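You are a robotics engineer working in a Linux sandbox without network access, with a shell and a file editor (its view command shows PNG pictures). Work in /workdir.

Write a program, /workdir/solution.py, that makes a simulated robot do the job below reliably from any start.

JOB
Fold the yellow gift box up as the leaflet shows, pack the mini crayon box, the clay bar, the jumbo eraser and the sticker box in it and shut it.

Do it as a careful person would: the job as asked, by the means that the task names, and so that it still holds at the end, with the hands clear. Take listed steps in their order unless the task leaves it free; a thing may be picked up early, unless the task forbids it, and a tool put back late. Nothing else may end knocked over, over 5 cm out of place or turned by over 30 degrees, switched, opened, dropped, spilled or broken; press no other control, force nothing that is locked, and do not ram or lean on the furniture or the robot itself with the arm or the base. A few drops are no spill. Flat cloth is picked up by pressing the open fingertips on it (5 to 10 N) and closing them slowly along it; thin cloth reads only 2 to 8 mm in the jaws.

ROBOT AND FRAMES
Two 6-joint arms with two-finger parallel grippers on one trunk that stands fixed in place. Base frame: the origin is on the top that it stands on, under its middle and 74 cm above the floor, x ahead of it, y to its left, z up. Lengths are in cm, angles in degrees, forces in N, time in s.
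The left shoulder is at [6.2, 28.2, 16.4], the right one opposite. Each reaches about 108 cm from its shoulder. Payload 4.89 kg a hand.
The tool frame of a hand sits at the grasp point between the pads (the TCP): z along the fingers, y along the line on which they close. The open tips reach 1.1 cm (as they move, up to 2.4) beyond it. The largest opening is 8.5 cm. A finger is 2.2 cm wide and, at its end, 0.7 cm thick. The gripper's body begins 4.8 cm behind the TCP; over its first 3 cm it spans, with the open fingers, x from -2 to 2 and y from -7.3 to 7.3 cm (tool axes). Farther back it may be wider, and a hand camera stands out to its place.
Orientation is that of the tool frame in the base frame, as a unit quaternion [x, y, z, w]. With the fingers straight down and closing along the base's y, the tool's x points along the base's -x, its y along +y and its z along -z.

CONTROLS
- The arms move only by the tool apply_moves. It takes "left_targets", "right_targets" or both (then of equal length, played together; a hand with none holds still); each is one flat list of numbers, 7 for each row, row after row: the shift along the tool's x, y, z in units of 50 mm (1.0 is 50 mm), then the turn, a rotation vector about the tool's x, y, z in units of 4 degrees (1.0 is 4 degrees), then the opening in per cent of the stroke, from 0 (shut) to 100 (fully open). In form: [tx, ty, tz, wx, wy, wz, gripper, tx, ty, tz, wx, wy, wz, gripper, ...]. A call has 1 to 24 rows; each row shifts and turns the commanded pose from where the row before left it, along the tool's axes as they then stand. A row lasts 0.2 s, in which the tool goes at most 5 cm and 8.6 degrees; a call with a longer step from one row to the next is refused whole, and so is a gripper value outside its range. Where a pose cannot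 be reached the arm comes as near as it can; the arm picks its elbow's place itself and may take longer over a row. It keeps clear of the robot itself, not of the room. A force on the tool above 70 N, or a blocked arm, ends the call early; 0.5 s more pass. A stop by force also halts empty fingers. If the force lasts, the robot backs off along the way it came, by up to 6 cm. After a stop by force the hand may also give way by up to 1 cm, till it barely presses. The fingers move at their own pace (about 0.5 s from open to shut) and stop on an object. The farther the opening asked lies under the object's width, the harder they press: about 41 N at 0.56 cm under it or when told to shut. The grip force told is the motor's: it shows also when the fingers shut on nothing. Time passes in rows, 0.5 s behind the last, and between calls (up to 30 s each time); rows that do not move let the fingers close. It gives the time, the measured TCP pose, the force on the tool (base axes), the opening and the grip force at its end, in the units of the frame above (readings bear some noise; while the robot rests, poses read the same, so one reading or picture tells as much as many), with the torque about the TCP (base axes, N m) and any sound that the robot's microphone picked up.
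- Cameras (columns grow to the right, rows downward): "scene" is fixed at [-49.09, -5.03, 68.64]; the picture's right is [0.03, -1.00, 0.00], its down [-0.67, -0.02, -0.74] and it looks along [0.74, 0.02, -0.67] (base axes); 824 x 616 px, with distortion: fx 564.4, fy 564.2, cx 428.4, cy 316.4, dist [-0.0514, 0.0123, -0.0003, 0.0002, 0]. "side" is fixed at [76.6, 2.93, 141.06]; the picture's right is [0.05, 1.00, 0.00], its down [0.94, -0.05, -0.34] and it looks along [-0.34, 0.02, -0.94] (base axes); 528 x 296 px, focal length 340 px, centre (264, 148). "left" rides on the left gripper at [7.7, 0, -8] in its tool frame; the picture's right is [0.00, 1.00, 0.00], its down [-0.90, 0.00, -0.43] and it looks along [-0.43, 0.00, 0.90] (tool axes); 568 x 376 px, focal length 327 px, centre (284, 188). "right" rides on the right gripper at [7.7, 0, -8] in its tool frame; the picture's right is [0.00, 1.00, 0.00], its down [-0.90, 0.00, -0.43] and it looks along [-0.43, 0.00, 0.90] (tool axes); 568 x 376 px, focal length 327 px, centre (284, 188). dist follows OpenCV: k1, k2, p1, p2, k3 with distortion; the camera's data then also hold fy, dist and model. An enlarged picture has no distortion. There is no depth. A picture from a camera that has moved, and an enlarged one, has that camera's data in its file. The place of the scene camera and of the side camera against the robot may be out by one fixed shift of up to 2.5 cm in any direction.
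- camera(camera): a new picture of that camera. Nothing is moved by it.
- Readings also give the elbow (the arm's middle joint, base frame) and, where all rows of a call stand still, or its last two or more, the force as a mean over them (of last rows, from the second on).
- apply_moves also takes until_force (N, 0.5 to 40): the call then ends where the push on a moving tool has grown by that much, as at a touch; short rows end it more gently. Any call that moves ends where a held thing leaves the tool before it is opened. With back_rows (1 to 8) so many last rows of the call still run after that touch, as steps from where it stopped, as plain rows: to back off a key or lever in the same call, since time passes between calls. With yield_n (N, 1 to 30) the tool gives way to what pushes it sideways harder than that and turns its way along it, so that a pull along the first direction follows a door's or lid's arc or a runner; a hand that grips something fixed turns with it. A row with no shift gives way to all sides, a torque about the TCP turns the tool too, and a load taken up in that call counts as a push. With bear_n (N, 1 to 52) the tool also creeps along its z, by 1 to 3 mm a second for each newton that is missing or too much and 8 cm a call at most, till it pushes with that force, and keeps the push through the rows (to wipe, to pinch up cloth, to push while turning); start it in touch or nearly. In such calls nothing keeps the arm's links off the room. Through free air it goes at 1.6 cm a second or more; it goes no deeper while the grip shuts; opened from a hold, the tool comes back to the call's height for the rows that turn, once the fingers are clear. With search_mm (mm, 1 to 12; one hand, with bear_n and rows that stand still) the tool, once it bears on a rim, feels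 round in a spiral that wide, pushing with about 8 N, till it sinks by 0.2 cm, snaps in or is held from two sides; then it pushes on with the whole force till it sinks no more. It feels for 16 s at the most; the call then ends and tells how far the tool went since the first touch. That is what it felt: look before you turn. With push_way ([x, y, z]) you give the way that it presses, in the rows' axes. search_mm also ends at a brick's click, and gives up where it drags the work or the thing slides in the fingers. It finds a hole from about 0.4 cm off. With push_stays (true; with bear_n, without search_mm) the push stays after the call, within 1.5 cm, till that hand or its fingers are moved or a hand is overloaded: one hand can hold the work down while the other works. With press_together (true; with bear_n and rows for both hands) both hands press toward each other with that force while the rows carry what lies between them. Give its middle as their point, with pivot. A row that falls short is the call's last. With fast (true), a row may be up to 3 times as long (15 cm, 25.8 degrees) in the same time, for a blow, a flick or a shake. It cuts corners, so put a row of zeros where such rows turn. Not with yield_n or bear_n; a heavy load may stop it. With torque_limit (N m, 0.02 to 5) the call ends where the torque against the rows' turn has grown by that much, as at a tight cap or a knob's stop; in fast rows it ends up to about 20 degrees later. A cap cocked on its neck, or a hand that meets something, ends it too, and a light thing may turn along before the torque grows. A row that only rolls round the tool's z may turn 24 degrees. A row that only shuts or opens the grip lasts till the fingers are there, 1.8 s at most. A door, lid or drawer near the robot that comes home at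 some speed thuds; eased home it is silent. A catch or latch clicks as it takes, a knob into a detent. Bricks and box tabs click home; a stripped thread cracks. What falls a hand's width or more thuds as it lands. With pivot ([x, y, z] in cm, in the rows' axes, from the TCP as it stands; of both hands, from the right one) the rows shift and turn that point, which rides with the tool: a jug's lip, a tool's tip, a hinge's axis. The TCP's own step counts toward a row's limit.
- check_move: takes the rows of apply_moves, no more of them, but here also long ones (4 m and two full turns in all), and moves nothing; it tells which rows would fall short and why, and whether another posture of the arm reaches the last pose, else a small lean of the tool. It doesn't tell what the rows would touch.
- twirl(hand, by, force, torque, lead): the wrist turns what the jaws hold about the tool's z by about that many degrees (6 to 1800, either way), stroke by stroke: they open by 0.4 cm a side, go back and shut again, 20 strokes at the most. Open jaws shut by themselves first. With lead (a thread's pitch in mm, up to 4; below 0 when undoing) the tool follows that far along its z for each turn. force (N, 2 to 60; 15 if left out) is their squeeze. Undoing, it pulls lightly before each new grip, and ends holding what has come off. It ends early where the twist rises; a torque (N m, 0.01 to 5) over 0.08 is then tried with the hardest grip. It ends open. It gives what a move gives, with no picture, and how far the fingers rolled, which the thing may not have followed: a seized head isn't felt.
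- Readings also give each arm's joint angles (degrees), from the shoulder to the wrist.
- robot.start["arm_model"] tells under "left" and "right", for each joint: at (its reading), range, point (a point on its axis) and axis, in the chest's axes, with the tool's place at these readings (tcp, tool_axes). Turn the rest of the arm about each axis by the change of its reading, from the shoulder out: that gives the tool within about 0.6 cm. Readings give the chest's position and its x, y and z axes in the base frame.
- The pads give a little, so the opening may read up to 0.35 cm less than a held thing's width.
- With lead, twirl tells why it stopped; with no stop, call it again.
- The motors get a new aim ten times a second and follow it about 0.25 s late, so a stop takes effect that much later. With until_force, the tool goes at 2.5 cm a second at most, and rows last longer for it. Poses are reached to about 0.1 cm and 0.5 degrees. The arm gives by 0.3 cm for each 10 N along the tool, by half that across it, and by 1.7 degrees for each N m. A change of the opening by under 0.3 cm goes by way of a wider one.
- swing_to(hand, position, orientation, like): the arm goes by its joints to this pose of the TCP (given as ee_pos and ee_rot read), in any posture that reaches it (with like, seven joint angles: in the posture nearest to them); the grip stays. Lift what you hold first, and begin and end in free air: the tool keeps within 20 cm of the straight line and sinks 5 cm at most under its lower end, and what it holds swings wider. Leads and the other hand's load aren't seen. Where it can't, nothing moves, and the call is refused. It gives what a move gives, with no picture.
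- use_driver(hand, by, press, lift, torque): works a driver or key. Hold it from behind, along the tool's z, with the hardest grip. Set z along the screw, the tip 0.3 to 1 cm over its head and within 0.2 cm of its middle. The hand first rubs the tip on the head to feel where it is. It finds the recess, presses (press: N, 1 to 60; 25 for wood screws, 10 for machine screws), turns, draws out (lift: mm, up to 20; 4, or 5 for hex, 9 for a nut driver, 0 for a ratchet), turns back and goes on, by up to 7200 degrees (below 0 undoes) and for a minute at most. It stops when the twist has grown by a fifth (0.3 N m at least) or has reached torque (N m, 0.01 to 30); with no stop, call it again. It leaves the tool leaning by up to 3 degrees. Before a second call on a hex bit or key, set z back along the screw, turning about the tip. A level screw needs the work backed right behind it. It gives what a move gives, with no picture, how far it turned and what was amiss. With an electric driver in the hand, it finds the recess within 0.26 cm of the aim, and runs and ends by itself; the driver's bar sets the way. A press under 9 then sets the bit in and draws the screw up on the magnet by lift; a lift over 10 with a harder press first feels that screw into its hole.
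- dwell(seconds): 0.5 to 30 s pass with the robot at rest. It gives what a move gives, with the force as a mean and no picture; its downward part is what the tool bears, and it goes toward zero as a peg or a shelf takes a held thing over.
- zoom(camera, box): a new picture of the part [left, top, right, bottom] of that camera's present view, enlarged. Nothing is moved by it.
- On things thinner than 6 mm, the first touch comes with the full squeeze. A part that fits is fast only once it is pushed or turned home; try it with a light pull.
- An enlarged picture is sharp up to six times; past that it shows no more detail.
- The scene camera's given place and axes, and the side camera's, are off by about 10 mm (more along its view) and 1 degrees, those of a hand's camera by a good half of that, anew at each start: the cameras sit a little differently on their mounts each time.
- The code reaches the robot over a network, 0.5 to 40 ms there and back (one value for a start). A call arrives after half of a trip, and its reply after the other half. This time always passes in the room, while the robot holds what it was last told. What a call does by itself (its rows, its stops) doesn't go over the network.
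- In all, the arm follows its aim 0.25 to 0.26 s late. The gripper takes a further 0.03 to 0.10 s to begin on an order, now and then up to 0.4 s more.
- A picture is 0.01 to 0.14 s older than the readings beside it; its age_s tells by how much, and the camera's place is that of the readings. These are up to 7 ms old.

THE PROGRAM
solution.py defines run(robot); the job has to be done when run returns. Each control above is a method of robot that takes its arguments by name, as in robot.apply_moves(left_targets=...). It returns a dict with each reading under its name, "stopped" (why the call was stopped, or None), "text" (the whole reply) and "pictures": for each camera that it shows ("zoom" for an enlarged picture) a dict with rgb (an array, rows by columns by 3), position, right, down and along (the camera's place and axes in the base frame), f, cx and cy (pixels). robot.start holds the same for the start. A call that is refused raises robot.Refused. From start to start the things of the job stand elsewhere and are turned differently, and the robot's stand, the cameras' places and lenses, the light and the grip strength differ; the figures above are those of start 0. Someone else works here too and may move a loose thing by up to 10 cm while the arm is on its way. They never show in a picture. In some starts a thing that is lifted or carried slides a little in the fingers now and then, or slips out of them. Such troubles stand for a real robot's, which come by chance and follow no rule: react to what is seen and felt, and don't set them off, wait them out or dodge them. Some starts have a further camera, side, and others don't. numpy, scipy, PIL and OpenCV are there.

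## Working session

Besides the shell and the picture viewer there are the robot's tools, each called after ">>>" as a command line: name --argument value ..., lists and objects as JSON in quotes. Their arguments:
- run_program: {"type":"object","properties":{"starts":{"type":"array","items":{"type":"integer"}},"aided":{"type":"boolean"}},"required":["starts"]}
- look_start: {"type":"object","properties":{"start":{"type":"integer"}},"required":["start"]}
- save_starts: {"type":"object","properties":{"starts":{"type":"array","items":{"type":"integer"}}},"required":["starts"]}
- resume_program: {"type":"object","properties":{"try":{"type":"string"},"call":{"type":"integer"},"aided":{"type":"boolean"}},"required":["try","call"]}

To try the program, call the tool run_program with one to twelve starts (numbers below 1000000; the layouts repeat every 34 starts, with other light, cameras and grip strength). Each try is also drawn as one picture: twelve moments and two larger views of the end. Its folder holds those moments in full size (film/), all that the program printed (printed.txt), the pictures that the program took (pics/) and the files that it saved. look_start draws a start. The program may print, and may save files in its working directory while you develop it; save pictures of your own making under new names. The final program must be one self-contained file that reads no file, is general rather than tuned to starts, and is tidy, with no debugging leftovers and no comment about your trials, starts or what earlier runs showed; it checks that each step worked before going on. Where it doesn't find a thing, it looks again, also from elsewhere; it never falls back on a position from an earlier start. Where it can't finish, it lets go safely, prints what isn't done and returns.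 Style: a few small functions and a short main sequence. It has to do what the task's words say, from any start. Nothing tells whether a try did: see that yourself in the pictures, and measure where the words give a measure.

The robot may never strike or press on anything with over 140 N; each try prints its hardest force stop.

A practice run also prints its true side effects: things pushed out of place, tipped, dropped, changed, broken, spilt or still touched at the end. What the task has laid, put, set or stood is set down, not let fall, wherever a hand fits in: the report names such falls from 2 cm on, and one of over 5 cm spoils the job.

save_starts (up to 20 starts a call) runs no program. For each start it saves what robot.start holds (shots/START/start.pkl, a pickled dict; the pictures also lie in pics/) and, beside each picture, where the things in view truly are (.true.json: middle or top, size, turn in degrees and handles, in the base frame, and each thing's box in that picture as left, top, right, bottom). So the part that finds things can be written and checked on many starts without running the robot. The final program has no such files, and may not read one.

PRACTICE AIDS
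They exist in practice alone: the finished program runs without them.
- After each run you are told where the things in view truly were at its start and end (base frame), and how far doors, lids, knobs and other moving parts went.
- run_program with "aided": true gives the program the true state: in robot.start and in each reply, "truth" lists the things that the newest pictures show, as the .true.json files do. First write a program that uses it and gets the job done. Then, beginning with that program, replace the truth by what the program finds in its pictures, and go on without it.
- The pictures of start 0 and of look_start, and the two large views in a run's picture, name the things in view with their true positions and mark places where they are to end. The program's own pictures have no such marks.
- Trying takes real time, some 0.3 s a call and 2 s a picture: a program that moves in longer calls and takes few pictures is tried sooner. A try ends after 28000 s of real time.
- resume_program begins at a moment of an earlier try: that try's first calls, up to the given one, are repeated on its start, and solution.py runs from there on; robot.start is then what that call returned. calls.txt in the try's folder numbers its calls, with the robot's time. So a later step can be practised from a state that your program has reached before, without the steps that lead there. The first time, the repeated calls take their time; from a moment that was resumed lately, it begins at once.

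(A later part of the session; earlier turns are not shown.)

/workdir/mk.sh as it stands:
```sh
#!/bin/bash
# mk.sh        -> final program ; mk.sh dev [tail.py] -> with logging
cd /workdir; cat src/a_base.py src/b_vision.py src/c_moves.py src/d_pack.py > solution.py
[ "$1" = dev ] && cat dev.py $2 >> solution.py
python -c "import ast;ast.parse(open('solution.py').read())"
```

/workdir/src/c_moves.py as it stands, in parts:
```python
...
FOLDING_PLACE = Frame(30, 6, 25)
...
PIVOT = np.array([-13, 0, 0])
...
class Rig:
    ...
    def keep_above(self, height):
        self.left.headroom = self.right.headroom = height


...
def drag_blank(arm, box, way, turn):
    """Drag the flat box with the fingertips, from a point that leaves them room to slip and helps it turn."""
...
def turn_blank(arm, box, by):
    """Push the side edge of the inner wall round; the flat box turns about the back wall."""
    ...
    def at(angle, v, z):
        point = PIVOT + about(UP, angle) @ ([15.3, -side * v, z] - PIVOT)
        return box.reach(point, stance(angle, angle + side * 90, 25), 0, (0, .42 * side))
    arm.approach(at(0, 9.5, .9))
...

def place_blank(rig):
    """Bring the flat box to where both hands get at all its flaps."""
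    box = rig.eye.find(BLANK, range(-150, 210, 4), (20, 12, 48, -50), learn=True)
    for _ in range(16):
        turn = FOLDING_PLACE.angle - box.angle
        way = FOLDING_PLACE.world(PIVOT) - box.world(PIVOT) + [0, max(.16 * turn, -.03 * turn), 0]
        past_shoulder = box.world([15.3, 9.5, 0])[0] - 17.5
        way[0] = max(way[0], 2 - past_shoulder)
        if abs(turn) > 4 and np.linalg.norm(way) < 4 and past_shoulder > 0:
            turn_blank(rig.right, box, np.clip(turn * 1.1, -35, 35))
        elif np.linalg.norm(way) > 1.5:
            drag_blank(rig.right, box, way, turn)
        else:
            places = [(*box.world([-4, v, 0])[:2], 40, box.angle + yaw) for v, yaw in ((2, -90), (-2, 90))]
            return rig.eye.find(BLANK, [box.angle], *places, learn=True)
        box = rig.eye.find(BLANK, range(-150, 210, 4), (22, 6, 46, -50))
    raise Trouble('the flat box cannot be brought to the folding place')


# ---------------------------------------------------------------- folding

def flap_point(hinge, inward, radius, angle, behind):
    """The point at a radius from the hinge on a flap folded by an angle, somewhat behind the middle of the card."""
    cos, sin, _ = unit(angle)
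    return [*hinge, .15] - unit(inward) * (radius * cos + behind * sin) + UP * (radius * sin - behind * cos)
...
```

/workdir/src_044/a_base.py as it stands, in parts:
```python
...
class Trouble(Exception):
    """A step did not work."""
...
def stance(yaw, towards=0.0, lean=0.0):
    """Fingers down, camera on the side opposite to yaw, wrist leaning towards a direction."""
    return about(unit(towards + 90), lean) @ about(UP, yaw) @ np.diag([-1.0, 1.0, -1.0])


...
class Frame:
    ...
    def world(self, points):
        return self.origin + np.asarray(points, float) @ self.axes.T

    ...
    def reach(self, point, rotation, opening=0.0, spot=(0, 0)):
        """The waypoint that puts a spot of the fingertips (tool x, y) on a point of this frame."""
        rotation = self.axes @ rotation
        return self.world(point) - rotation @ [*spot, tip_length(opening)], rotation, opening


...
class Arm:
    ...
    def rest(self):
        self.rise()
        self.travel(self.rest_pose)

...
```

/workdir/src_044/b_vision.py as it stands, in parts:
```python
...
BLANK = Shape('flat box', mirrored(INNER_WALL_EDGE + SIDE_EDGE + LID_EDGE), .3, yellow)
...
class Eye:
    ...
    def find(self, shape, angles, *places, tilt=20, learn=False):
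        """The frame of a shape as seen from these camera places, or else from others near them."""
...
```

```bash
cd /workdir && cat src/d_pack.py && cat dev.py && cat tr.py && cat lg.sh
```

```text
# ---------------------------------------------------------------- packing

def find_good(rig, good, *frames):
    """Look for one of the goods over each of these frames, from several sides because the wrappers gleam."""
    for aside in ([0, 0, 0], [6, 0, 0], [0, 6, 0], [0, -6, 0], [-4, 3, 0]):
        for frame in frames:
            rig.eye.look(*(frame.origin + aside)[:2], 34, 120, 14)
            found = rig.eye.spot(good)
            if found:
                return found
    raise Trouble(f'the {good.name} is not to be seen')


def lies_inside(good, frame, box):
    """Whether it lies clear of where the flaps of the lid come down."""
    corners = box.local(frame.world(np.c_[oblong(good.length, good.width), np.zeros(4)]))[:, :2]
    return (corners > [-7.3, -7.6]).all() and (corners < [5.8, 7.6]).all()


def carry(arm, good, frame, box):
    """Take one of the goods by its long sides and set it down in the box, or stop where that goes wrong."""
    grasp, rotation, _ = frame.reach([0, 0, .8], stance(wrap(frame.angle, 75, 180) - frame.angle), good.width)
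    arm.approach((grasp + UP * 3, rotation, good.width + 2.2))
    if arm.shift(UP * -3, step=1, until_force=6):
        return
    arm.grip(good.width - .7)
    if abs(arm.gap() - good.width) < .8:
        goal, rotation, _ = box.reach([*good.place, .7], stance(180), good.width)
        if not (arm.shift(UP * 5.8, step=2) or arm.travel((goal + UP * 5.9, rotation, good.width - .7))):
            arm.shift(UP * -6.4, step=.5, until_force=3)
    arm.grip(good.width + 1)


def pack(rig, tray, box):
    for good in GOODS:
        frame = find_good(rig, good, tray, box)
        for _ in range(5):
            carry(rig.right, good, frame, box)
            box = find_open_box(rig, box)
            frame = rig.eye.spot(good) or find_good(rig, good, box, tray)
            if lies_inside(good, frame, box):
                break
        else:
            raise Trouble(f'the {good.name} does not go into the box')
    return box


# ---------------------------------------------------------------- shutting

def lid_point(wall, lid, along, behind=.15):
    """The point (u, z) at a distance along the lid, for given folds of the back wall and the lid."""
    return (flap_point((-7.15, 0), 0, 4.85, wall, 0) + flap_point((0, 0), 0, along, wall + lid, behind) - UP * .15)[::2]


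def swing_lid(arm, box):
    """Bring the lid over with the rear finger while the front finger steers the tuck in behind the front wall."""
    span = 3.5

    def at(point, lean, opening):
        return jaw(box, *point, lean, opening)

    def behind_edge(angle):
        bend = (angle - 40) / 10
        return lid_point(angle - bend, bend, 13.2) + [-.3, -1.6]

    def on_tuck(lid, tuck):
        ahead, below, _ = about(UP, tuck) @ [2.3, -.15, 0] + [0, .15, 0]
        back = np.sqrt(span ** 2 - below ** 2)
        return at(lid_point(90, lid, 13.2 + ahead - back), np.degrees(np.arctan2(below, back)) - 90 + lid, span)
    arm.rise()
    arm.travel(at(behind_edge(40) + [-2, 9], -15, 0))
    arm.follow([at(behind_edge(40) + [-2, 0], -15, 0)], step=3)
    arm.follow([at(behind_edge(angle), -3 - angle * .3, 0) for angle in np.linspace(40, 90, 8)]
               + [at(lid_point(90, lid, 11.3, .4), -35, 0) for lid in (12, 24, 36, 46)])
    arm.follow([at(lid_point(90, 54, 11.3), -36, opening) for opening in np.linspace(0, span, 7)])
    arm.follow([on_tuck(lid, tuck) for lid, tuck in (
        (54, 45), (54, 60), (55, 75), (56, 90), (58, 103), (62, 110), (70, 110), (73, 107), (76, 103))], step=.6, turn=4)
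    arm.follow([at(lid_point(90, lid, 10.3), lean, span) for lid, lean in ((77, 10), (82, -10), (90, -10))], step=.6, turn=4)


def shut(rig, box):
    rig.right.hold(box, [6.4, -5.5, 5.05], about([1, 0, 0], 15) @ stance(180, 0, 22), 18, spot=(-1.1, 0))
    swing_lid(rig.left, box)
    rig.left.wait(8)
    rig.right.rise()
    rig.left.rest()
    box = rig.eye.refind(SHUT, box, 0, 36, 180, 14)
    rig.eye.look(*box.world([5, -16, 0])[:2], 24, box.angle + 90, 0)
    need(not rig.eye.sees_card(box, [4, 8, 6.3]), 'the lid does not stay shut')
    return box


def push_aside(rig, box, tray_home):
    """Push the shut box back with open fingers till the tray's own place is free."""
    way = FINISHING_PLACE - box.origin
    stops = [box.origin + way * part for part in np.linspace(0, 1, 20)]
    stop = next((stop for stop in stops[10:] if np.linalg.norm(stop - tray_home.origin) > 26), stops[-1])
    heading = np.degrees(np.arctan2(-way[1], -way[0]))

    def at(frame, u):
        return frame.reach([u, 0, 2], stance(180, 0, 15), 7.5, (-1.1, 0))
    rig.right.approach(at(box, 9))
    rig.right.follow([at(box, 7.4), at(Frame(*stops[4][:2], heading), 7.4), at(Frame(*stop[:2], heading), 7.4),
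                      at(Frame(*stop[:2], heading), 12)], step=1.5)


# ---------------------------------------------------------------- the job

def do_job(rig):
    rig.left.travel((np.array([58, 32, 34]), stance(0), 0))
    home = find_tray(rig, (39, -8), 48, learn=True)
    home = find_tray(rig, home.origin, 36, learn=True)
    tray = slide_tray(rig, home, Frame(*PARKING, home.angle))
    box = place_blank(rig)
    box = fold_sides(rig, box)
    box = fold_front(rig, box)
    box = fold_back_ears(rig, box)
    box = fold_back_wall(rig, box)
    box = fold_lid_flaps(rig, box)
    box = pack(rig, tray, box)
    box = shut(rig, box)
    push_aside(rig, box, home)
    slide_tray(rig, tray, home)


def run(robot):
    rig = Rig(robot)
    try:
        do_job(rig)
        print('The box is folded, packed and shut.')
    except (Trouble, robot.Refused) as trouble:
        print(f'Not finished: {trouble}.')
    rig.left.rest()
    rig.right.rest()


# ======== DEV ========
import sys, traceback, json, time
T0=time.time()
np.set_printoptions(precision=2, suppress=True, linewidth=200)
SH={'left side':'Ls','right side':'Rs','left front ear':'Lfe','right front ear':'Rfe','left back ear':'Lbe','right back ear':'Rbe','front wall':'F','wall top':'T','inner wall':'I','back wall':'B','lid':'Lid','left lid wing':'Lw','right lid wing':'Rw','lid flap':'Tk'}
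LOG=open('log.txt','w')
def log(*a): print(*a,file=LOG,flush=True)
TRUTH={}; CALL=[0]; VERB=[False]
class Spy:
    def __init__(s,r): s.r=r; s.start=r.start; s.Refused=r.Refused
    def __getattr__(s,n):
        def f(**k):
            r=getattr(s.r,n)(**k); CALL[0]+=1
            if n=='camera':
                TRUTH.clear(); TRUTH.update({t['name']:t for t in r.get('truth',[])})
            else:
                h='left' if 'left_targets' in k else 'right'
                odd=[l[:170] for l in r['text'].split('\n') if any(w in l for w in ('heard','out of reach','stopped in')) and 'as much as was asked' not in l]
                if odd: log('  !!',CALL[0],f"t{r['time']:.0f}",odd)
                if n=='dwell' and k['seconds']>1: log('  dwell',CALL[0],r['left_ft_force'],r['right_ft_force'])
                if VERB[0] and n=='apply_moves': log('    mv',CALL[0],h,len(k[h+'_targets'])//7,r[h+'_ee_pos'],r[h+'_ft_force'],r[h+'_finger_gap'])
            return r
        return f
def angles(): return ' '.join(f"{SH.get(k[16:],k[16:])}={v['now']:.0f}" for k,v in sorted(TRUTH.items()) if 'now' in v and abs(v['now'])>1.5)
def err(shape,fr):
    isbox=getattr(shape,'colour',0) is yellow
    t=TRUTH.get({'tray':'blue goods tray'}.get(shape.name,shape.name)) or (TRUTH.get('yellow gift box') if isbox else None)
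    if not t or fr is None: return ''
    a=t['yaw']-(0 if shape.name=='tray' else 90); c=np.array(t['centre'])
    if isbox and t.get('tilt',0)>10: c=c+unit(a)*7.15*(1-np.cos(np.radians(t['tilt'])))
    return f"err {(fr.origin-c*[1,1,0])@fr.axes[:,:2]} {wrap(fr.angle-a,0,180):.1f}"
_find=Eye.find
def find_(s,shape,*a,**k):
    f=_find(s,shape,*a,**k); log(' find',CALL[0],shape.name,f.pose,err(shape,f),angles(),s.error*[1,1,1,1,1,1,100] if k.get('learn') else ''); return f
Eye.find=find_
_spot=Eye.spot
def spot_(s,good):
    f=_spot(s,good); log(' spot',CALL[0],good.name,f and f.pose,err(good,f)); return f
Eye.spot=spot_
def traced(n):
    g=globals()[n]
    def f(*a,**k):
        log(n,'@',CALL[0],f'{time.time()-T0:.0f}s'); r=g(*a,**k)
        if isinstance(r,(float,bool,np.bool_)): log('  ->',round(float(r),2))
        return r
    globals()[n]=f
for n in 'slide_tray drag_blank turn_blank place_blank raise_flap fold_ear fold_sides raise_front_wall roll_inner_wall lock_inner_wall fold_front fold_back_ears take_side_wall fold_back_wall fold_lid_flaps carry pack swing_lid shut push_aside'.split(): traced(n)
def peek(rig,tag='',cams=('scene','right','left')):
    T={}
    for c in cams: rig.right.robot.camera(camera=c); T.update(TRUTH)
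    TRUTH.update(T); t=T.get('yellow gift box',{}); log('##',tag,t.get('centre'),t.get('yaw',90)-90,t.get('tilt'),angles())
_job=do_job
def do_job(rig):
    try: (globals().get('trial') or _job)(rig)
    except Exception:
        log('FAIL',[f'{f.name}:{f.lineno}' for f in traceback.extract_tb(sys.exc_info()[2]) if f.name!='f'],repr(sys.exc_info()[1])); peek(rig,'fail'); raise
    if 'trial' in globals(): raise SystemExit
_run=run
def run(robot):
    try: _run(Spy(robot))
    except SystemExit: print('partial trial ended')
def trial(rig):
    rig.left.travel((np.array([58, 32, 34]), stance(0), 0))
    home = find_tray(rig, (39, -8), 48, learn=True)
    home = find_tray(rig, home.origin, 36, learn=True)
    tray = slide_tray(rig, home, Frame(*PARKING, home.angle))
    box = place_blank(rig); log(time.time()-T0)
#!/bin/bash
# compact logs of a run number
for d in runs/$1_start*; do echo "=== $d"; grep -v -e dwell -e '^ *File' -e '\^\^' -e '~~' -e 'raise_flap\|fold_ear\|^  ->' $d/log.txt | cut -c1-${2:-150} | tail -${3:-12}; done
```

```bash
cd /workdir && cat lay.py | head -40; cat kin.py; cat util.py; cat mont.py; ls runs | tail -20; nproc
```

```text
from util import *
H=[(17.3,0),(17.3,8.0),(12.6,8.2),(11.95,8.8),(7.15,8.8),(7.15,8.85),(12.65,8.85),(12.65,12.2),(11.3,13.25),(6.8,13.4),(-6.8,13.4),(-11,13.25),(-12.2,12.2),(-12.2,8.8),(-12.5,8.2),(-13.5,10),(-18.5,12.1),(-24.3,12.1),(-24.9,8.3),(-25.2,7.5),(-29.1,7.2),(-29.1,0)]
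O=np.array(H+[(u,-v) for u,v in H[::-1]])
def R(a): a=np.radians(a); return np.array([[np.cos(a),-np.sin(a)],[np.sin(a),np.cos(a)]])
ims=[]
for s in range(34):
    d,T=load(s); im=np.full((300,300,3),255,np.uint8); px=lambda P:np.int32(np.c_[(55-np.array(P)[:,1])*2.9,(75-np.array(P)[:,0])*2.9])
    t=T.get('yellow gift box'); y=T.get('blue goods tray')
    if t: cv2.fillPoly(im,[px(O@R(t['yaw']-90).T+t['centre'][:2])],(0,200,240))
    if y: cv2.fillPoly(im,[px(np.array([[-1,-1],[1,-1],[1,1],[-1,1]])*y['size'][:2]/2@R(y['yaw']).T+y['centre'][:2])],(200,120,50))
    for c,r in (((0,0),5.5),((6,42),7.5),((6,-42),7.5)): cv2.circle(im,tuple(px([c])[0].tolist()),int(r*2.9),(0,0,0),1)
    E=np.array([[.743,-.669],[.669,.743]])
    cv2.polylines(im,[px(np.array([[-40,36],[49,36],[49,-40]])@E)],False,(0,0,255),1)
    cv2.polylines(im,[px(O@R(25).T+[30,6])],True,(0,150,0),1)
    cv2.putText(im,str(s),(3,14),0,.5,(0,0,0)); cv2.rectangle(im,(0,0),(299,299),(0,0,0)); ims.append(im)
ims+=[ims[0]*0]*2
cv2.imwrite('/tmp/a.png',np.vstack([np.hstack(ims[i:i+6]) for i in range(0,36,6)]))
import numpy as np
from scipy.spatial.transform import Rotation as Rot
def _r(v,a): return Rot.from_rotvec(np.array(v,float)*np.radians(a)).as_matrix()
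LIM=np.array([[-170,170],[-95,112],[2,164],[-66,273],[-170,170],[-175,175]],float)
# left arm at zero: upper arm up, forearm up ; right arm is the mirror image in y
def fk(h,q):
    """q: 6 angles. returns tcp,R,points"""
    q1,q2,q3,q4,q5,q6=q
    A=_r([0,0,-1],q1); b=np.array([6,42,16.4])
    sh=b+A@[0,-13.8,0]; B=A@_r([0,1,0],q2)
    e0=sh+B@[0,0,42.5]; e1=e0+A@[0,13.1,0]; C=B@_r([0,1,0],q3)
    w1=e1+C@[0,0,39.2]; w2=w1+A@[0,-12.7,0]; D=C@_r([0,-1,0],q4)
    w3=w2+D@[10,0,0]; E=D@_r([1,0,0],q5-90); F=E@_r([0,0,1],q6)
    R=F@np.diag([-1.,1,-1]); fl=w3+R[:,2]*10; tcp=w3+R[:,2]*24.2
    P=np.array([b,sh,e0,e1,w1,w2,w3,fl,tcp])
    if h=='right':
        M=np.diag([1.,-1,1]); P=P@M; R=M@R@M
    return P[-1],R,P
def ik(h,p,R,flip=False):
    p=np.array(p,float)
    if h=='right':
        M=np.diag([1.,-1,1]); p=M@p; R=M@R@M
    w=p-R[:,2]*24.2-[6,42,16.4]; r=np.hypot(w[0],w[1]); off=13.4
    if r<off+1e-6: return None
    a=np.arctan2(w[1],w[0])+np.arcsin(off/r)
    A=_r([0,0,1],np.degrees(a)); F=A.T@R@np.diag([-1.,1,-1]); z=F[:,2]
    t=np.arcsin(np.clip(-z[1],-1,1)); pit=np.arctan2(z[0],z[2])
    if flip: t=np.pi-t; pit+=np.pi
    q5=(np.degrees(t)+90+180)%360-180
    D=_r([0,1,0],np.degrees(pit)); G=(D@_r([1,0,0],np.degrees(t))).T@F; q6=np.degrees(np.arctan2(G[1,0],G[0,0]))
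    u=A.T@w-D@[10,0,0]; L=np.hypot(u[0],u[2]); c=(L*L-42.5**2-39.2**2)/(2*42.5*39.2)
    if abs(c)>1: return None
    q3=np.arccos(c); q2=np.arctan2(u[0],u[2])-np.arctan2(39.2*np.sin(q3),42.5+39.2*np.cos(q3))
    q4=(np.degrees(q2+q3-pit)+76)%360-76
    return np.array([-np.degrees(a),np.degrees(q2),np.degrees(q3),q4,q5,q6])
if __name__=='__main__':
    from util import *
    np.set_printoptions(precision=2,suppress=True)
    for s in range(3):
        d,T=load(s)
        for h in('left','right'):
            q=np.delete(d['arm_model'][h]['at'],2); p,R,P=fk(h,q)
            print(p-d[h+'_ee_pos'],(P[3]-d[h+'_elbow']),ik(h,d[h+'_ee_pos'],Rot.from_quat(d[h+'_ee_rot']).as_matrix())-q)
    print(ik('right',[38.94,-6.3,28.06],Rot.from_quat([0.952, 0.306, -0.001, -0.002]).as_matrix()))
import pickle,json,glob,os,cv2,numpy as np
def load(s):
    d=pickle.load(open(f'shots/{s}/start.pkl','rb'))
    T={}
    for f in glob.glob(f'shots/{s}/pics/*.true.json'):
        for t in json.load(open(f))['things']: T[t['name']]=t
    return d,T
def loadpic(path):
    p=json.load(open(path.replace('.png','.json'))); 
    for k in ('position','right','down','along','dist'):
        if k in p: p[k]=np.array(p[k],float)
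    p['rgb']=cv2.imread(path)[:,:,::-1].copy(); return p
def project(p,X):
    d=np.asarray(X,float)-p['position']
    z=d@p['along']; z=np.where(z>1e-3,z,1e-3); x=d@p['right']/z; y=d@p['down']/z
    if p.get('dist') is not None:
        k1,k2,p1,p2,k3=p['dist']; r=np.minimum(x*x+y*y,2); g=1+k1*r+k2*r*r+k3*r**3
        x,y=x*g+2*p1*x*y+p2*(r+2*x*x),y*g+p1*(r+2*y*y)+2*p2*x*y
    return np.stack([p['f']*x+p['cx'],p.get('fy',p['f'])*y+p['cy']],-1)
def ortho(p,c,ang,ur,vr,res,z=0.3):
    """columns: u along ang; rows: -v"""
    a=np.radians(ang); u=np.arange(ur[0],ur[1],1/res); v=np.arange(vr[1],vr[0],-1/res)
    U,V=np.meshgrid(u,v)
    X=np.stack([c[0]+U*np.cos(a)-V*np.sin(a),c[1]+U*np.sin(a)+V*np.cos(a),np.full_like(U,z)],-1)
    q=project(p,X).astype(np.float32)
    return cv2.remap(p['rgb'],q[...,0]-.5,q[...,1]-.5,cv2.INTER_LINEAR)
import sys
from PIL import Image
d=sys.argv[1]; a=[Image.open(f'runs/{d}/pics/{n}.png').convert('RGB') for n in sys.argv[2:]]
a=[i.resize((int(i.width*376/i.height),376)) for i in a]
n=3; rows=[a[i:i+n] for i in range(0,len(a),n)]
im=Image.new('RGB',(max(sum(i.width for i in r) for r in rows),376*len(rows)))
for k,r in enumerate(rows):
    x=0
    for i in r: im.paste(i,(x,376*k)); x+=i.width
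im.save('/tmp/a.png')
039_start20
039_start21
039_start25
039_start29
039_start33
039_start44
039_start6
040_start0
041_start0
042_start0
043_start0
044_start0
045_start10
045_start24
045_start29
045_start6
046_start29
047_start24
048_start24
049_start10
2
```

View /workdir/start0/pics/000_scene.png

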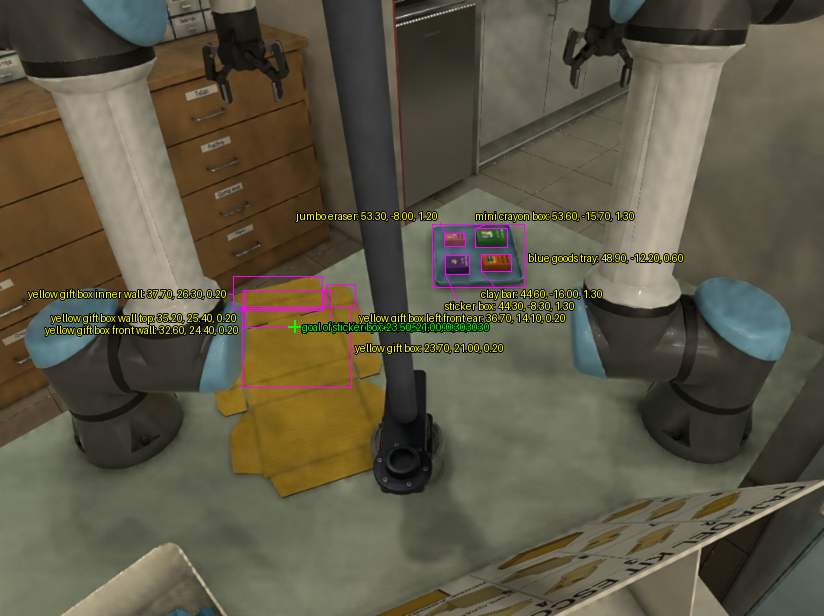

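```bash
cd /workdir && python lay.py && ./lg.sh 045 170 14; ./lg.sh 047; ./lg.sh 048; ./lg.sh 049 150 30
```

```text
=== runs/045_start10
drag_blank @ 23
 find 32 flat box [18.98 15.12 81.06] err [0.36 0.38] -0.9  
drag_blank @ 32
 find 41 flat box [24.09 13.69 79.64] err [0.33 0.38] -0.4  
turn_blank @ 41
  !! 42 t66 ['right hand out of reach, approached as far as the arm can: row 15 (row 15: the arm would meet the other arm; short by 0.7 cm and 2.0 degrees)']
+ UP * max(0, self.headroom + 2.4 - position[2]), rotation, opening))
    return self.follow([(start + way * t, about(lean0 + (lean1 - lean0) * t, 1) @ stance(yaw0 + (yaw1 - yaw0) * t),
                         waypoint[2]) for t in np.arange(1, count + 1) / count])
    need(not short, f'the {self.name} arm cannot reach its pose')
    raise Trouble(complaint)
<run_path>.Trouble: the right arm cannot reach its pose

## fail [24.4, 13.3, 0.2] 80.0 0 
=== runs/045_start24
 find 10 tray [29.54  0.01 80.9 ] err [-0.08  0.56] 0.9  
 find 20 tray [ 33.96 -24.99  81.55] err [-0.08  0.63] 0.6  
place_blank @ 20
 find 23 flat box [ 2.39 23.29 51.06] err [0.42 0.1 ] 1.1  [ 0.01 -0.01  0.07 -0.03 -0.05 -0.   -0.06]
drag_blank @ 23
  !! 24 t34 ['right hand out of reach, approached as far as the arm can: row 9 (row 9: the arm would meet the other arm; short by 0.6 cm and 2.0 degrees)']
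+ UP * max(0, self.headroom + 2.4 - position[2]), rotation, opening))
    return self.follow([(start + way * t, about(lean0 + (lean1 - lean0) * t, 1) @ stance(yaw0 + (yaw1 - yaw0) * t),
                         waypoint[2]) for t in np.arange(1, count + 1) / count])
    need(not short, f'the {self.name} arm cannot reach its pose')
    raise Trouble(complaint)
<run_path>.Trouble: the right arm cannot reach its pose

## fail [2.2, 22.9, 0.2] 50.0 0 
=== runs/045_start29
fold_front @ 123
raise_front_wall @ 140
roll_inner_wall @ 160
lock_inner_wall @ 168
Traceback (most recent call last):
<run_path>.Trouble: the tabs of the inner wall do not click in

## fail [30.9, 5.8, 0.2] 21.0 0 F=89 I=101 Lfe=90 Ls=88 Rfe=90 Rs=88 T=72
=== runs/045_start6
drag_blank @ 23
 find 32 flat box [18.14 14.84 54.41] err [ 0.05 -0.02] 0.4  
drag_blank @ 32
 find 41 flat box [26.5  11.29 52.06] err [ 0.05 -0.08] 0.1  
turn_blank @ 41
  !! 42 t67 ['right hand out of reach, approached as far as the arm can: row 11 (row 11: the arm would meet the other arm; short by 0.6 cm and 2.0 degrees)']
+ UP * max(0, self.headroom + 2.4 - position[2]), rotation, opening))
    return self.follow([(start + way * t, about(lean0 + (lean1 - lean0) * t, 1) @ stance(yaw0 + (yaw1 - yaw0) * t),
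                         waypoint[2]) for t in np.arange(1, count + 1) / count])
    need(not short, f'the {self.name} arm cannot reach its pose')
    raise Trouble(complaint)
<run_path>.Trouble: the right arm cannot reach its pose

## fail [26.4, 11.3, 0.2] 52.0 0 
=== runs/047_start24
16 A A . . . . . .
13 A A A A . . . .
10 A A A A A . . .
7 A A A A A . . .
80
22 . . . . . . . .
19 A A . . . . . .
16 A A A A . . . .
13 A A A A A A . .
10 A A A A A A . .
7 A A A A A A . .
1797990933.2114313
=== runs/048_start24
 find 4 tray [29.4  -0.1  81.01] err [-0.21  0.68] 1.0  [ 0.   -0.    0.02  0.01 -0.04 -0.    0.01]
 find 7 tray [29.57 -0.04 80.93] err [-0.12  0.52] 0.9  [-0.   -0.01  0.08 -0.    0.01  0.    0.  ]
slide_tray @ 7 15s
 find 10 tray [29.55 -0.05 80.89] err [-0.13  0.54] 0.9  
 find 20 tray [ 33.77 -25.11  81.27] err [-0.11  0.62] 0.3  
place_blank @ 20 46s
 find 23 flat box [ 2.37 23.32 51.02] err [0.44 0.13] 1.0  [-0.   -0.01  0.07  0.02 -0.05 -0.   -0.03]
drag_blank @ 23 55s
  !! 24 t35 ['right hand out of reach, approached as far as the arm can: row 7 (row 7: the arm would meet the other arm; short by 0.4 cm and 1.0 degre
FAIL ['do_job:879', 'trial:892', 'place_blank:477', 'drag_blank:450', 'hold:181', 'approach:168', 'travel:161', 'follow:136', 'need:23'] Trouble('the 
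## fail [2.2, 22.9, 0.2] 50.0 0 
=== runs/049_start10
 find 10 tray [ 34.52   5.05 115.72] err [-0.54  0.13] -0.3  
 find 20 tray [ 33.32 -24.76 114.85] err [-0.51  0.22] -1.1  
place_blank @ 20 42s
 find 23 flat box [ 7.15 17.92 83.45] err [0.46 0.5 ] -0.5  [-0.    0.01 -0.07 -0.15  0.12  0.01 -0.06]
drag_blank @ 23 49s
 find 32 flat box [19.46 17.35 74.66] err [0.35 0.45] -0.3  
drag_blank @ 32 73s
 find 41 flat box [23.45 15.02 67.99] err [0.26 0.48] -1.0  
turn_blank @ 41 92s
 find 49 flat box [26.41 13.52 56.77] err [0.19 0.48] -0.2  
turn_blank @ 49 116s
 find 57 flat box [26.71 13.38 55.44] err [0.09 0.54] -0.6  
turn_blank @ 57 142s
 find 65 flat box [27.4  12.98 51.4 ] err [0.11 0.47] -0.6 I=-2 
turn_blank @ 65 170s
 find 73 flat box [27.53 12.83 50.92] err [0.02 0.49] -1.1  
turn_blank @ 73 195s
 find 81 flat box [28.37 12.01 47.71] err [0.08 0.52] -0.3 I=-2 
turn_blank @ 81 218s
 find 89 flat box [31.71  8.35 37.36] err [-0.16  0.43] -0.6 I=-2 
turn_blank @ 89 242s
 find 97 flat box [31.74  8.34 37.38] err [-0.14  0.41] -0.6 I=-2 
turn_blank @ 97 258s
 find 105 flat box [33.47  5.98 29.82] err [-0.23  0.46] -0.2  
drag_blank @ 105 277s
 find 114 flat box [29.44  7.42 29.67] err [-0.25  0.5 ] -0.3  
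turn_blank @ 114 297s
 find 122 flat box [29.96  6.64 26.35] err [-0.25  0.5 ] -0.6  
 find 129 flat box [30.39  6.25 26.36] err [-0.03 -0.04] -0.6  [ 0.31  0.49  0.14 -0.24 -0.15 -0.02 -0.05]
323.8580870628357
```

View /tmp/a.png

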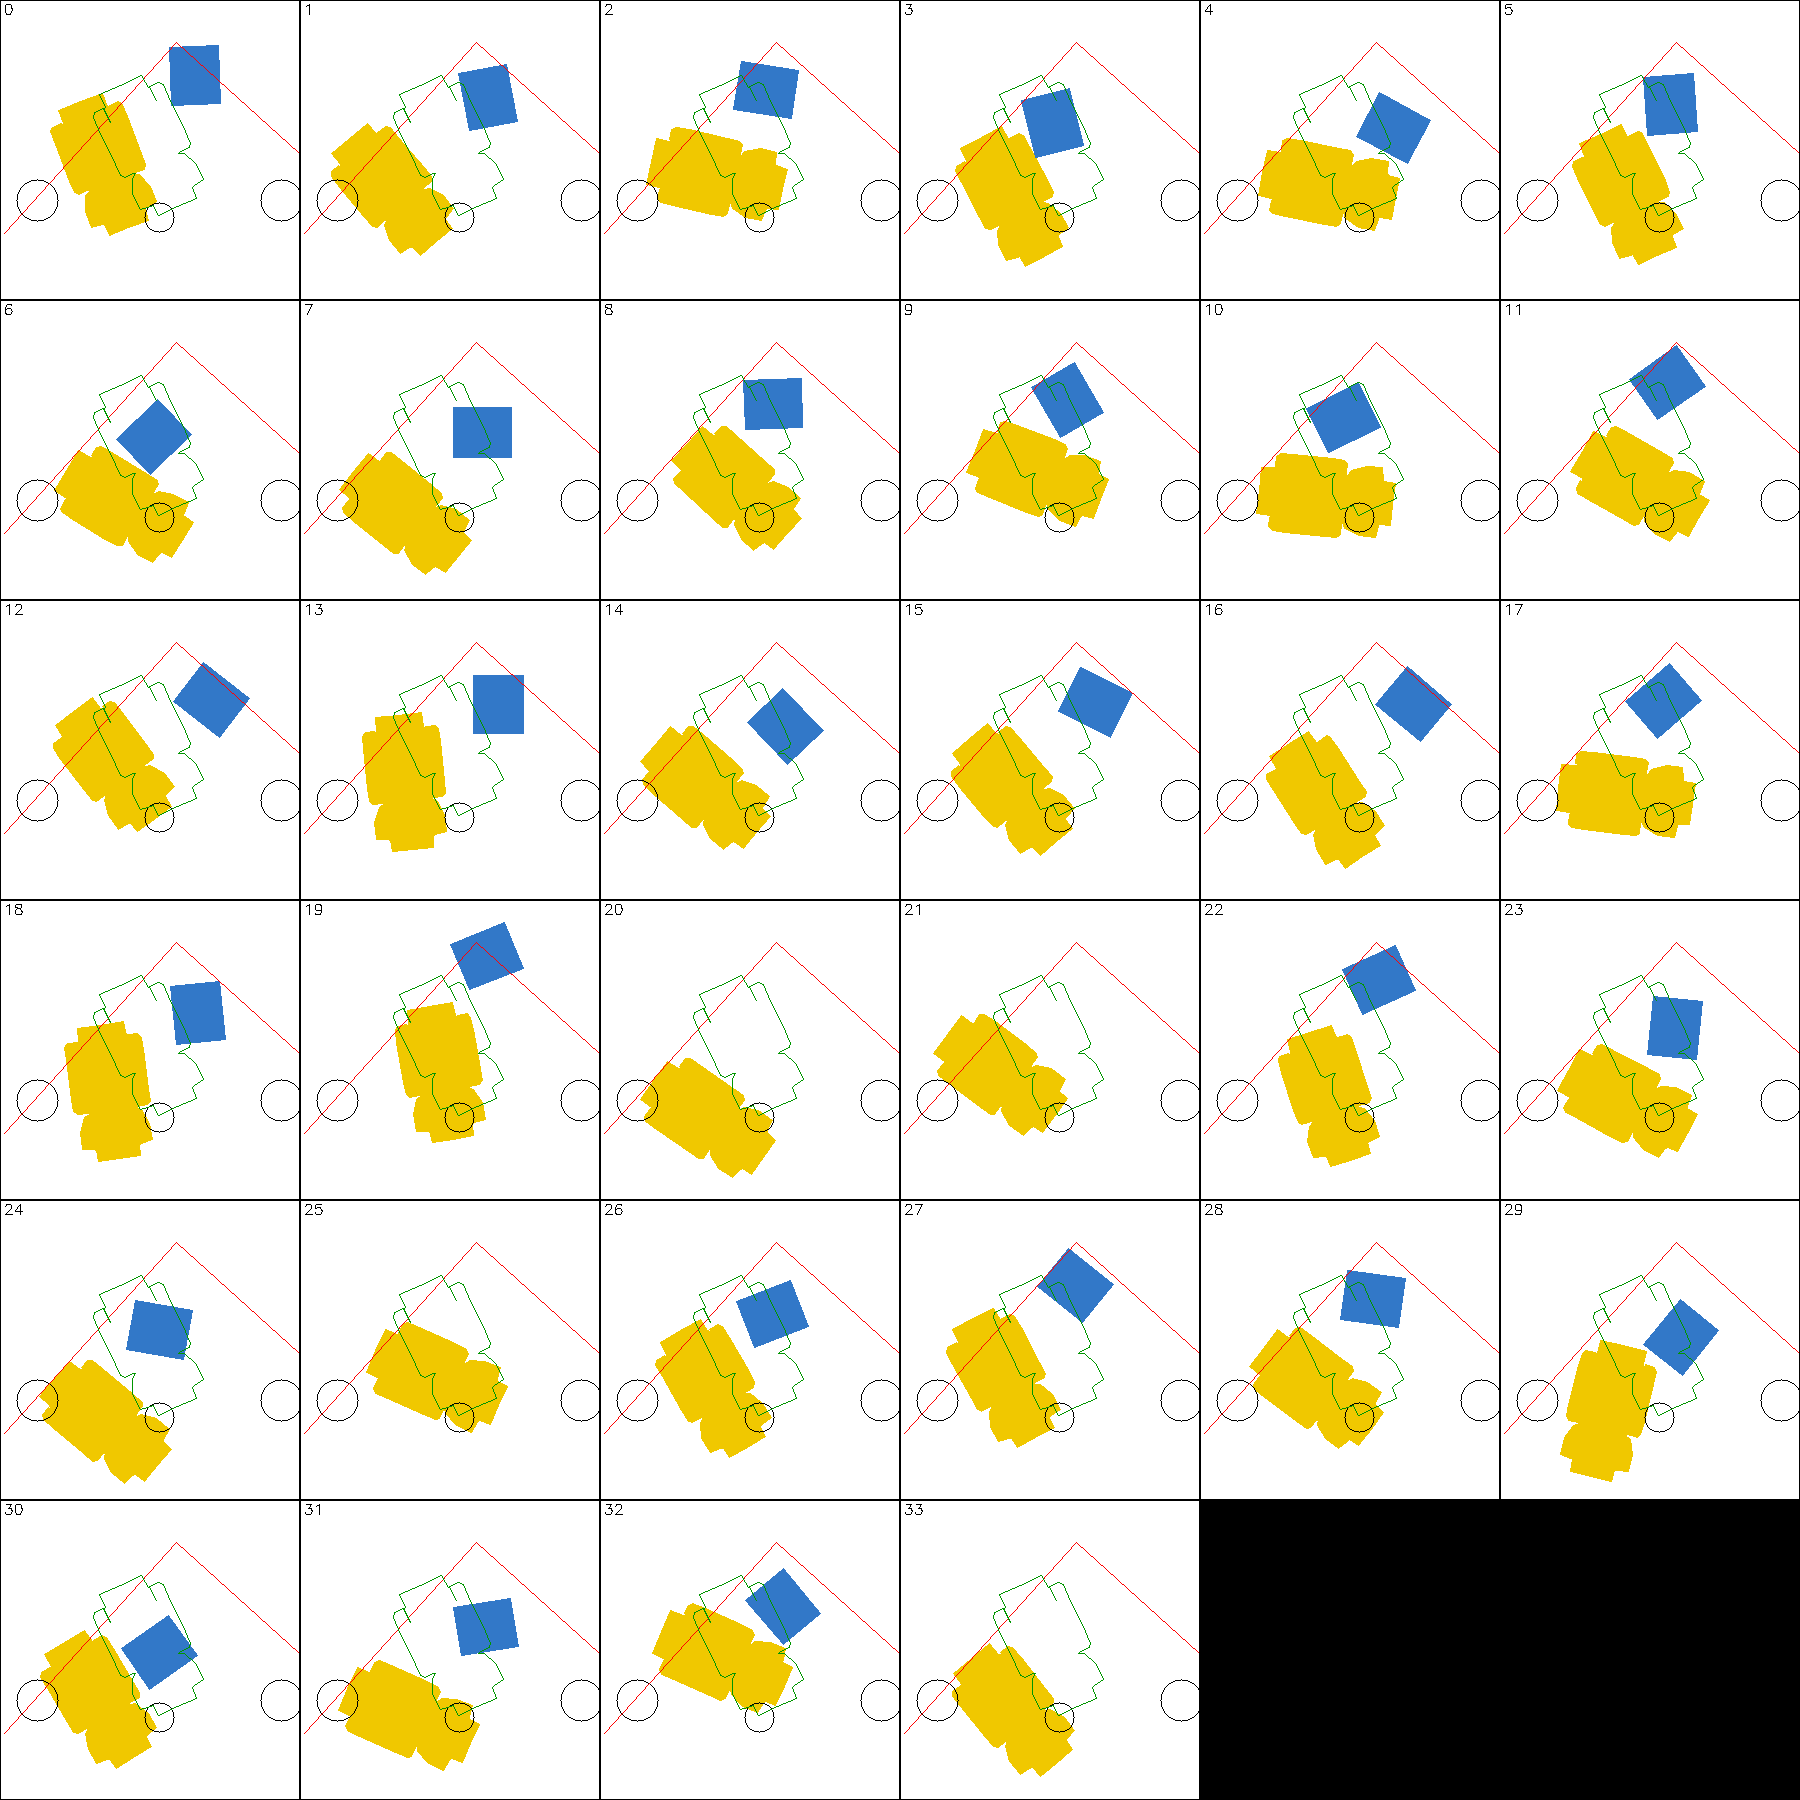

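```bash
cd /workdir && python - <<'E'
p='src/c_moves.py'; s=open(p).read()
s=s.replace("return box.reach(point, stance(angle, angle + side * 90, 25), 0, (0, .42 * side))","return box.reach(point, stance(angle), 0, (0, .42 * side))")
old=s[s.index("def place_blank"):s.index("# ---------------------------------------------------------------- folding")]
new='''def place_blank(rig):
    """Bring the flat box to where both hands get at all its flaps."""
    box = rig.eye.find(BLANK, range(-150, 210, 4), (20, 12, 48, -50), learn=True)
    rig.keep_above(3)
    for _ in range(16):
        turn = FOLDING_PLACE.angle - box.angle
        way = FOLDING_PLACE.world(PIVOT) - box.world(PIVOT) + [0, max(.16 * turn, -.03 * turn), 0]
        past_shoulder = box.world([15.3, 9.5, 0])[0] - 22.5
        way[0] = max(way[0], 2.5 - past_shoulder)
        if abs(turn) <= 4 and np.linalg.norm(way) <= 1.5:
            rig.keep_above(9)
            places = [(*box.world([-4, v, 0])[:2], 40, box.angle + yaw) for v, yaw in ((2, -90), (-2, 90))]
            return rig.eye.find(BLANK, [box.angle], *places, learn=True)
        rig.right.rest()
        if abs(turn) > 4 and np.linalg.norm(way) < 4 and past_shoulder > 0:
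            turn_blank(rig.right, box, np.clip(turn * 1.1, -40, 40))
        else:
            drag_blank(rig.right, box, way, turn)
        rig.right.rest()
        box = rig.eye.find(BLANK, range(-150, 210, 4), (22, 6, 46, -50))
    raise Trouble('the flat box cannot be brought to the folding place')


'''
s=s.replace(old,new); open(p,'w').write(s)
E
./mk.sh dev
```

```text
(no output)
```

>>> run_program --starts '[24]' --aided true

```text
start 24: the program crashed; ended at 40 s after 29 calls; force stops 0; side effects: kit tray was pushed out of place; picture: runs/050_start24/film.png
truly, at the start (base frame, cm): yellow gift box middle [2.2, 22.9, 0.2], turned 140.0 degrees; mini crayon box middle [25.7, -3.9, 1.3], turned 80.0 degrees; yellow gift box inside top [2.1, 22.8, 0.3], turned 140.0 degrees; clay bar middle [27.3, 5.0, 1.3], turned 80.0 degrees; jumbo eraser middle [33.3, -5.1, 1.2], turned 80.0 degrees; sticker box middle [34.9, 3.7, 1.3], turned 80.0 degrees; blue goods tray middle [30.1, 0.0, 0.6], turned 80.0 degrees; yellow gift box left front ear middle [16.9, 23.4, 0.2], turned to -0.0 degrees (shut 90.0, open 0.0); yellow gift box left side middle [10.7, 15.9, 0.2], turned to 0.0 degrees (shut 90.0, open 0.0); yellow gift box left back ear middle [4.6, 8.6, 0.2], turned to 0.0 degrees (shut 90.0, open 0.0)
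truly, at the end (base frame, cm): yellow gift box middle [2.2, 22.9, 0.2], turned 140.0 degrees; mini crayon box middle [30.6, -29.0, 1.3], turned 81.0 degrees; yellow gift box inside top [2.1, 22.8, 0.3], turned 140.0 degrees; clay bar middle [31.9, -20.1, 1.3], turned 81.0 degrees; jumbo eraser middle [38.2, -30.2, 1.2], turned 81.0 degrees; sticker box middle [39.5, -21.3, 1.3], turned 81.0 degrees; yellow gift box left side middle [10.7, 15.9, 0.2], turned to 0.0 degrees (shut 90.0, open 0.0); yellow gift box left back ear middle [4.6, 8.6, 0.2], turned to 0.0 degrees (shut 90.0, open 0.0); yellow gift box left front ear middle [16.9, 23.4, 0.2], turned to -0.0 degrees (shut 90.0, open 0.0); yellow gift box back wall middle [-3.9, 15.6, 0.2], turned to -0.0 degrees (shut 90.0, open 0.0); yellow gift box front wall middle [8.3, 30.3, 0.2], turned to -0.0 degrees (shut 90.0, open 0.0); yellow gift box wall top middle [10.0, 32.4, 0.2], turned to -0.0 degrees (shut 90.0, open 0.0); yellow gift box inner wall middle [11.7, 34.5, 0.2], turned to 0.0 degrees (shut 90.0, open 0.0); yellow gift box left lid wing middle [-2.2, 2.0, 0.2], turned to 0.0 degrees (shut 90.0, open 0.0); yellow gift box right side middle [-6.4, 30.0, 0.2], turned to 0.0 degrees (shut 90.0, open 0.0); yellow gift box lid middle [-9.7, 8.6, 0.2], turned to 0.0 degrees (shut 90.0, open 0.0)
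truly, parts that move: yellow gift box left front ear turns from 90 (shut) to 0 (open) degrees: -0 at the start, -0 to -0 on the way, -0 at the end; yellow gift box left side turns from 90 (shut) to 0 (open) degrees: 0 at the start, 0 to 0 on the way, 0 at the end; yellow gift box left back ear turns from 90 (shut) to 0 (open) degrees: 0 at the start, 0 to 0 on the way, 0 at the end; yellow gift box left lid wing turns from 90 (shut) to 0 (open) degrees: 0 at the start, 0 to 0 on the way, 0 at the end; yellow gift box front wall turns from 90 (shut) to 0 (open) degrees: -0 at the start, -0 to -0 on the way, -0 at the end; yellow gift box wall top turns from 90 (shut) to 0 (open) degrees: -0 at the start, -0 to -0 on the way, -0 at the end; yellow gift box inner wall turns from 90 (shut) to 0 (open) degrees: 0 at the start, 0 to 0 on the way, 0 at the end; yellow gift box back wall turns from 90 (shut) to 0 (open) degrees: -0 at the start, -0 to -0 on the way, -0 at the end
Not finished: the right arm cannot reach its pose.
Traceback (most recent call last):
  File "solution.py", line 889, in run
    try: _run(Spy(robot))
         ~~~~^^^^^^^^^^^^
  File "solution.py", line 826, in run
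    rig.left.rest()
    ~~~~~~~~~~~~~^^
  File "solution.py", line 173, in rest
    self.travel(self.rest_pose)
    ~~~~~~~~~~~^^^^^^^^^^^^^^^^
  File "solution.py", line 161, in travel
    return self.follow([(start + way * t, about(lean0 + (lean1 - lean0) * t, 1) @ stance(yaw0 + (yaw1 - yaw0) * t),
           ~~~~~~~~~~~^^^^^^^^^^^^^^^^^^^^^^^^^^^^^^^^^^^^^^^^^^^^^^^^^^^^^^^^^^^^^^^^^^^^^^^^^^^^^^^^^^^^^^^^^^^^^
  File "solution.py", line 136, in follow
    need(not short, f'the {self.name} arm cannot reach its pose')
    ~~~~^^^^^^^^^^^^^^^^^^^^^^^^^^^^^^^^^^^^^^^^^^^^^^^^^^^^^^^^^
  File "solution.py", line 23, in need
    raise Trouble(complaint)
<run_path>.Trouble: the left arm cannot reach its pose
```

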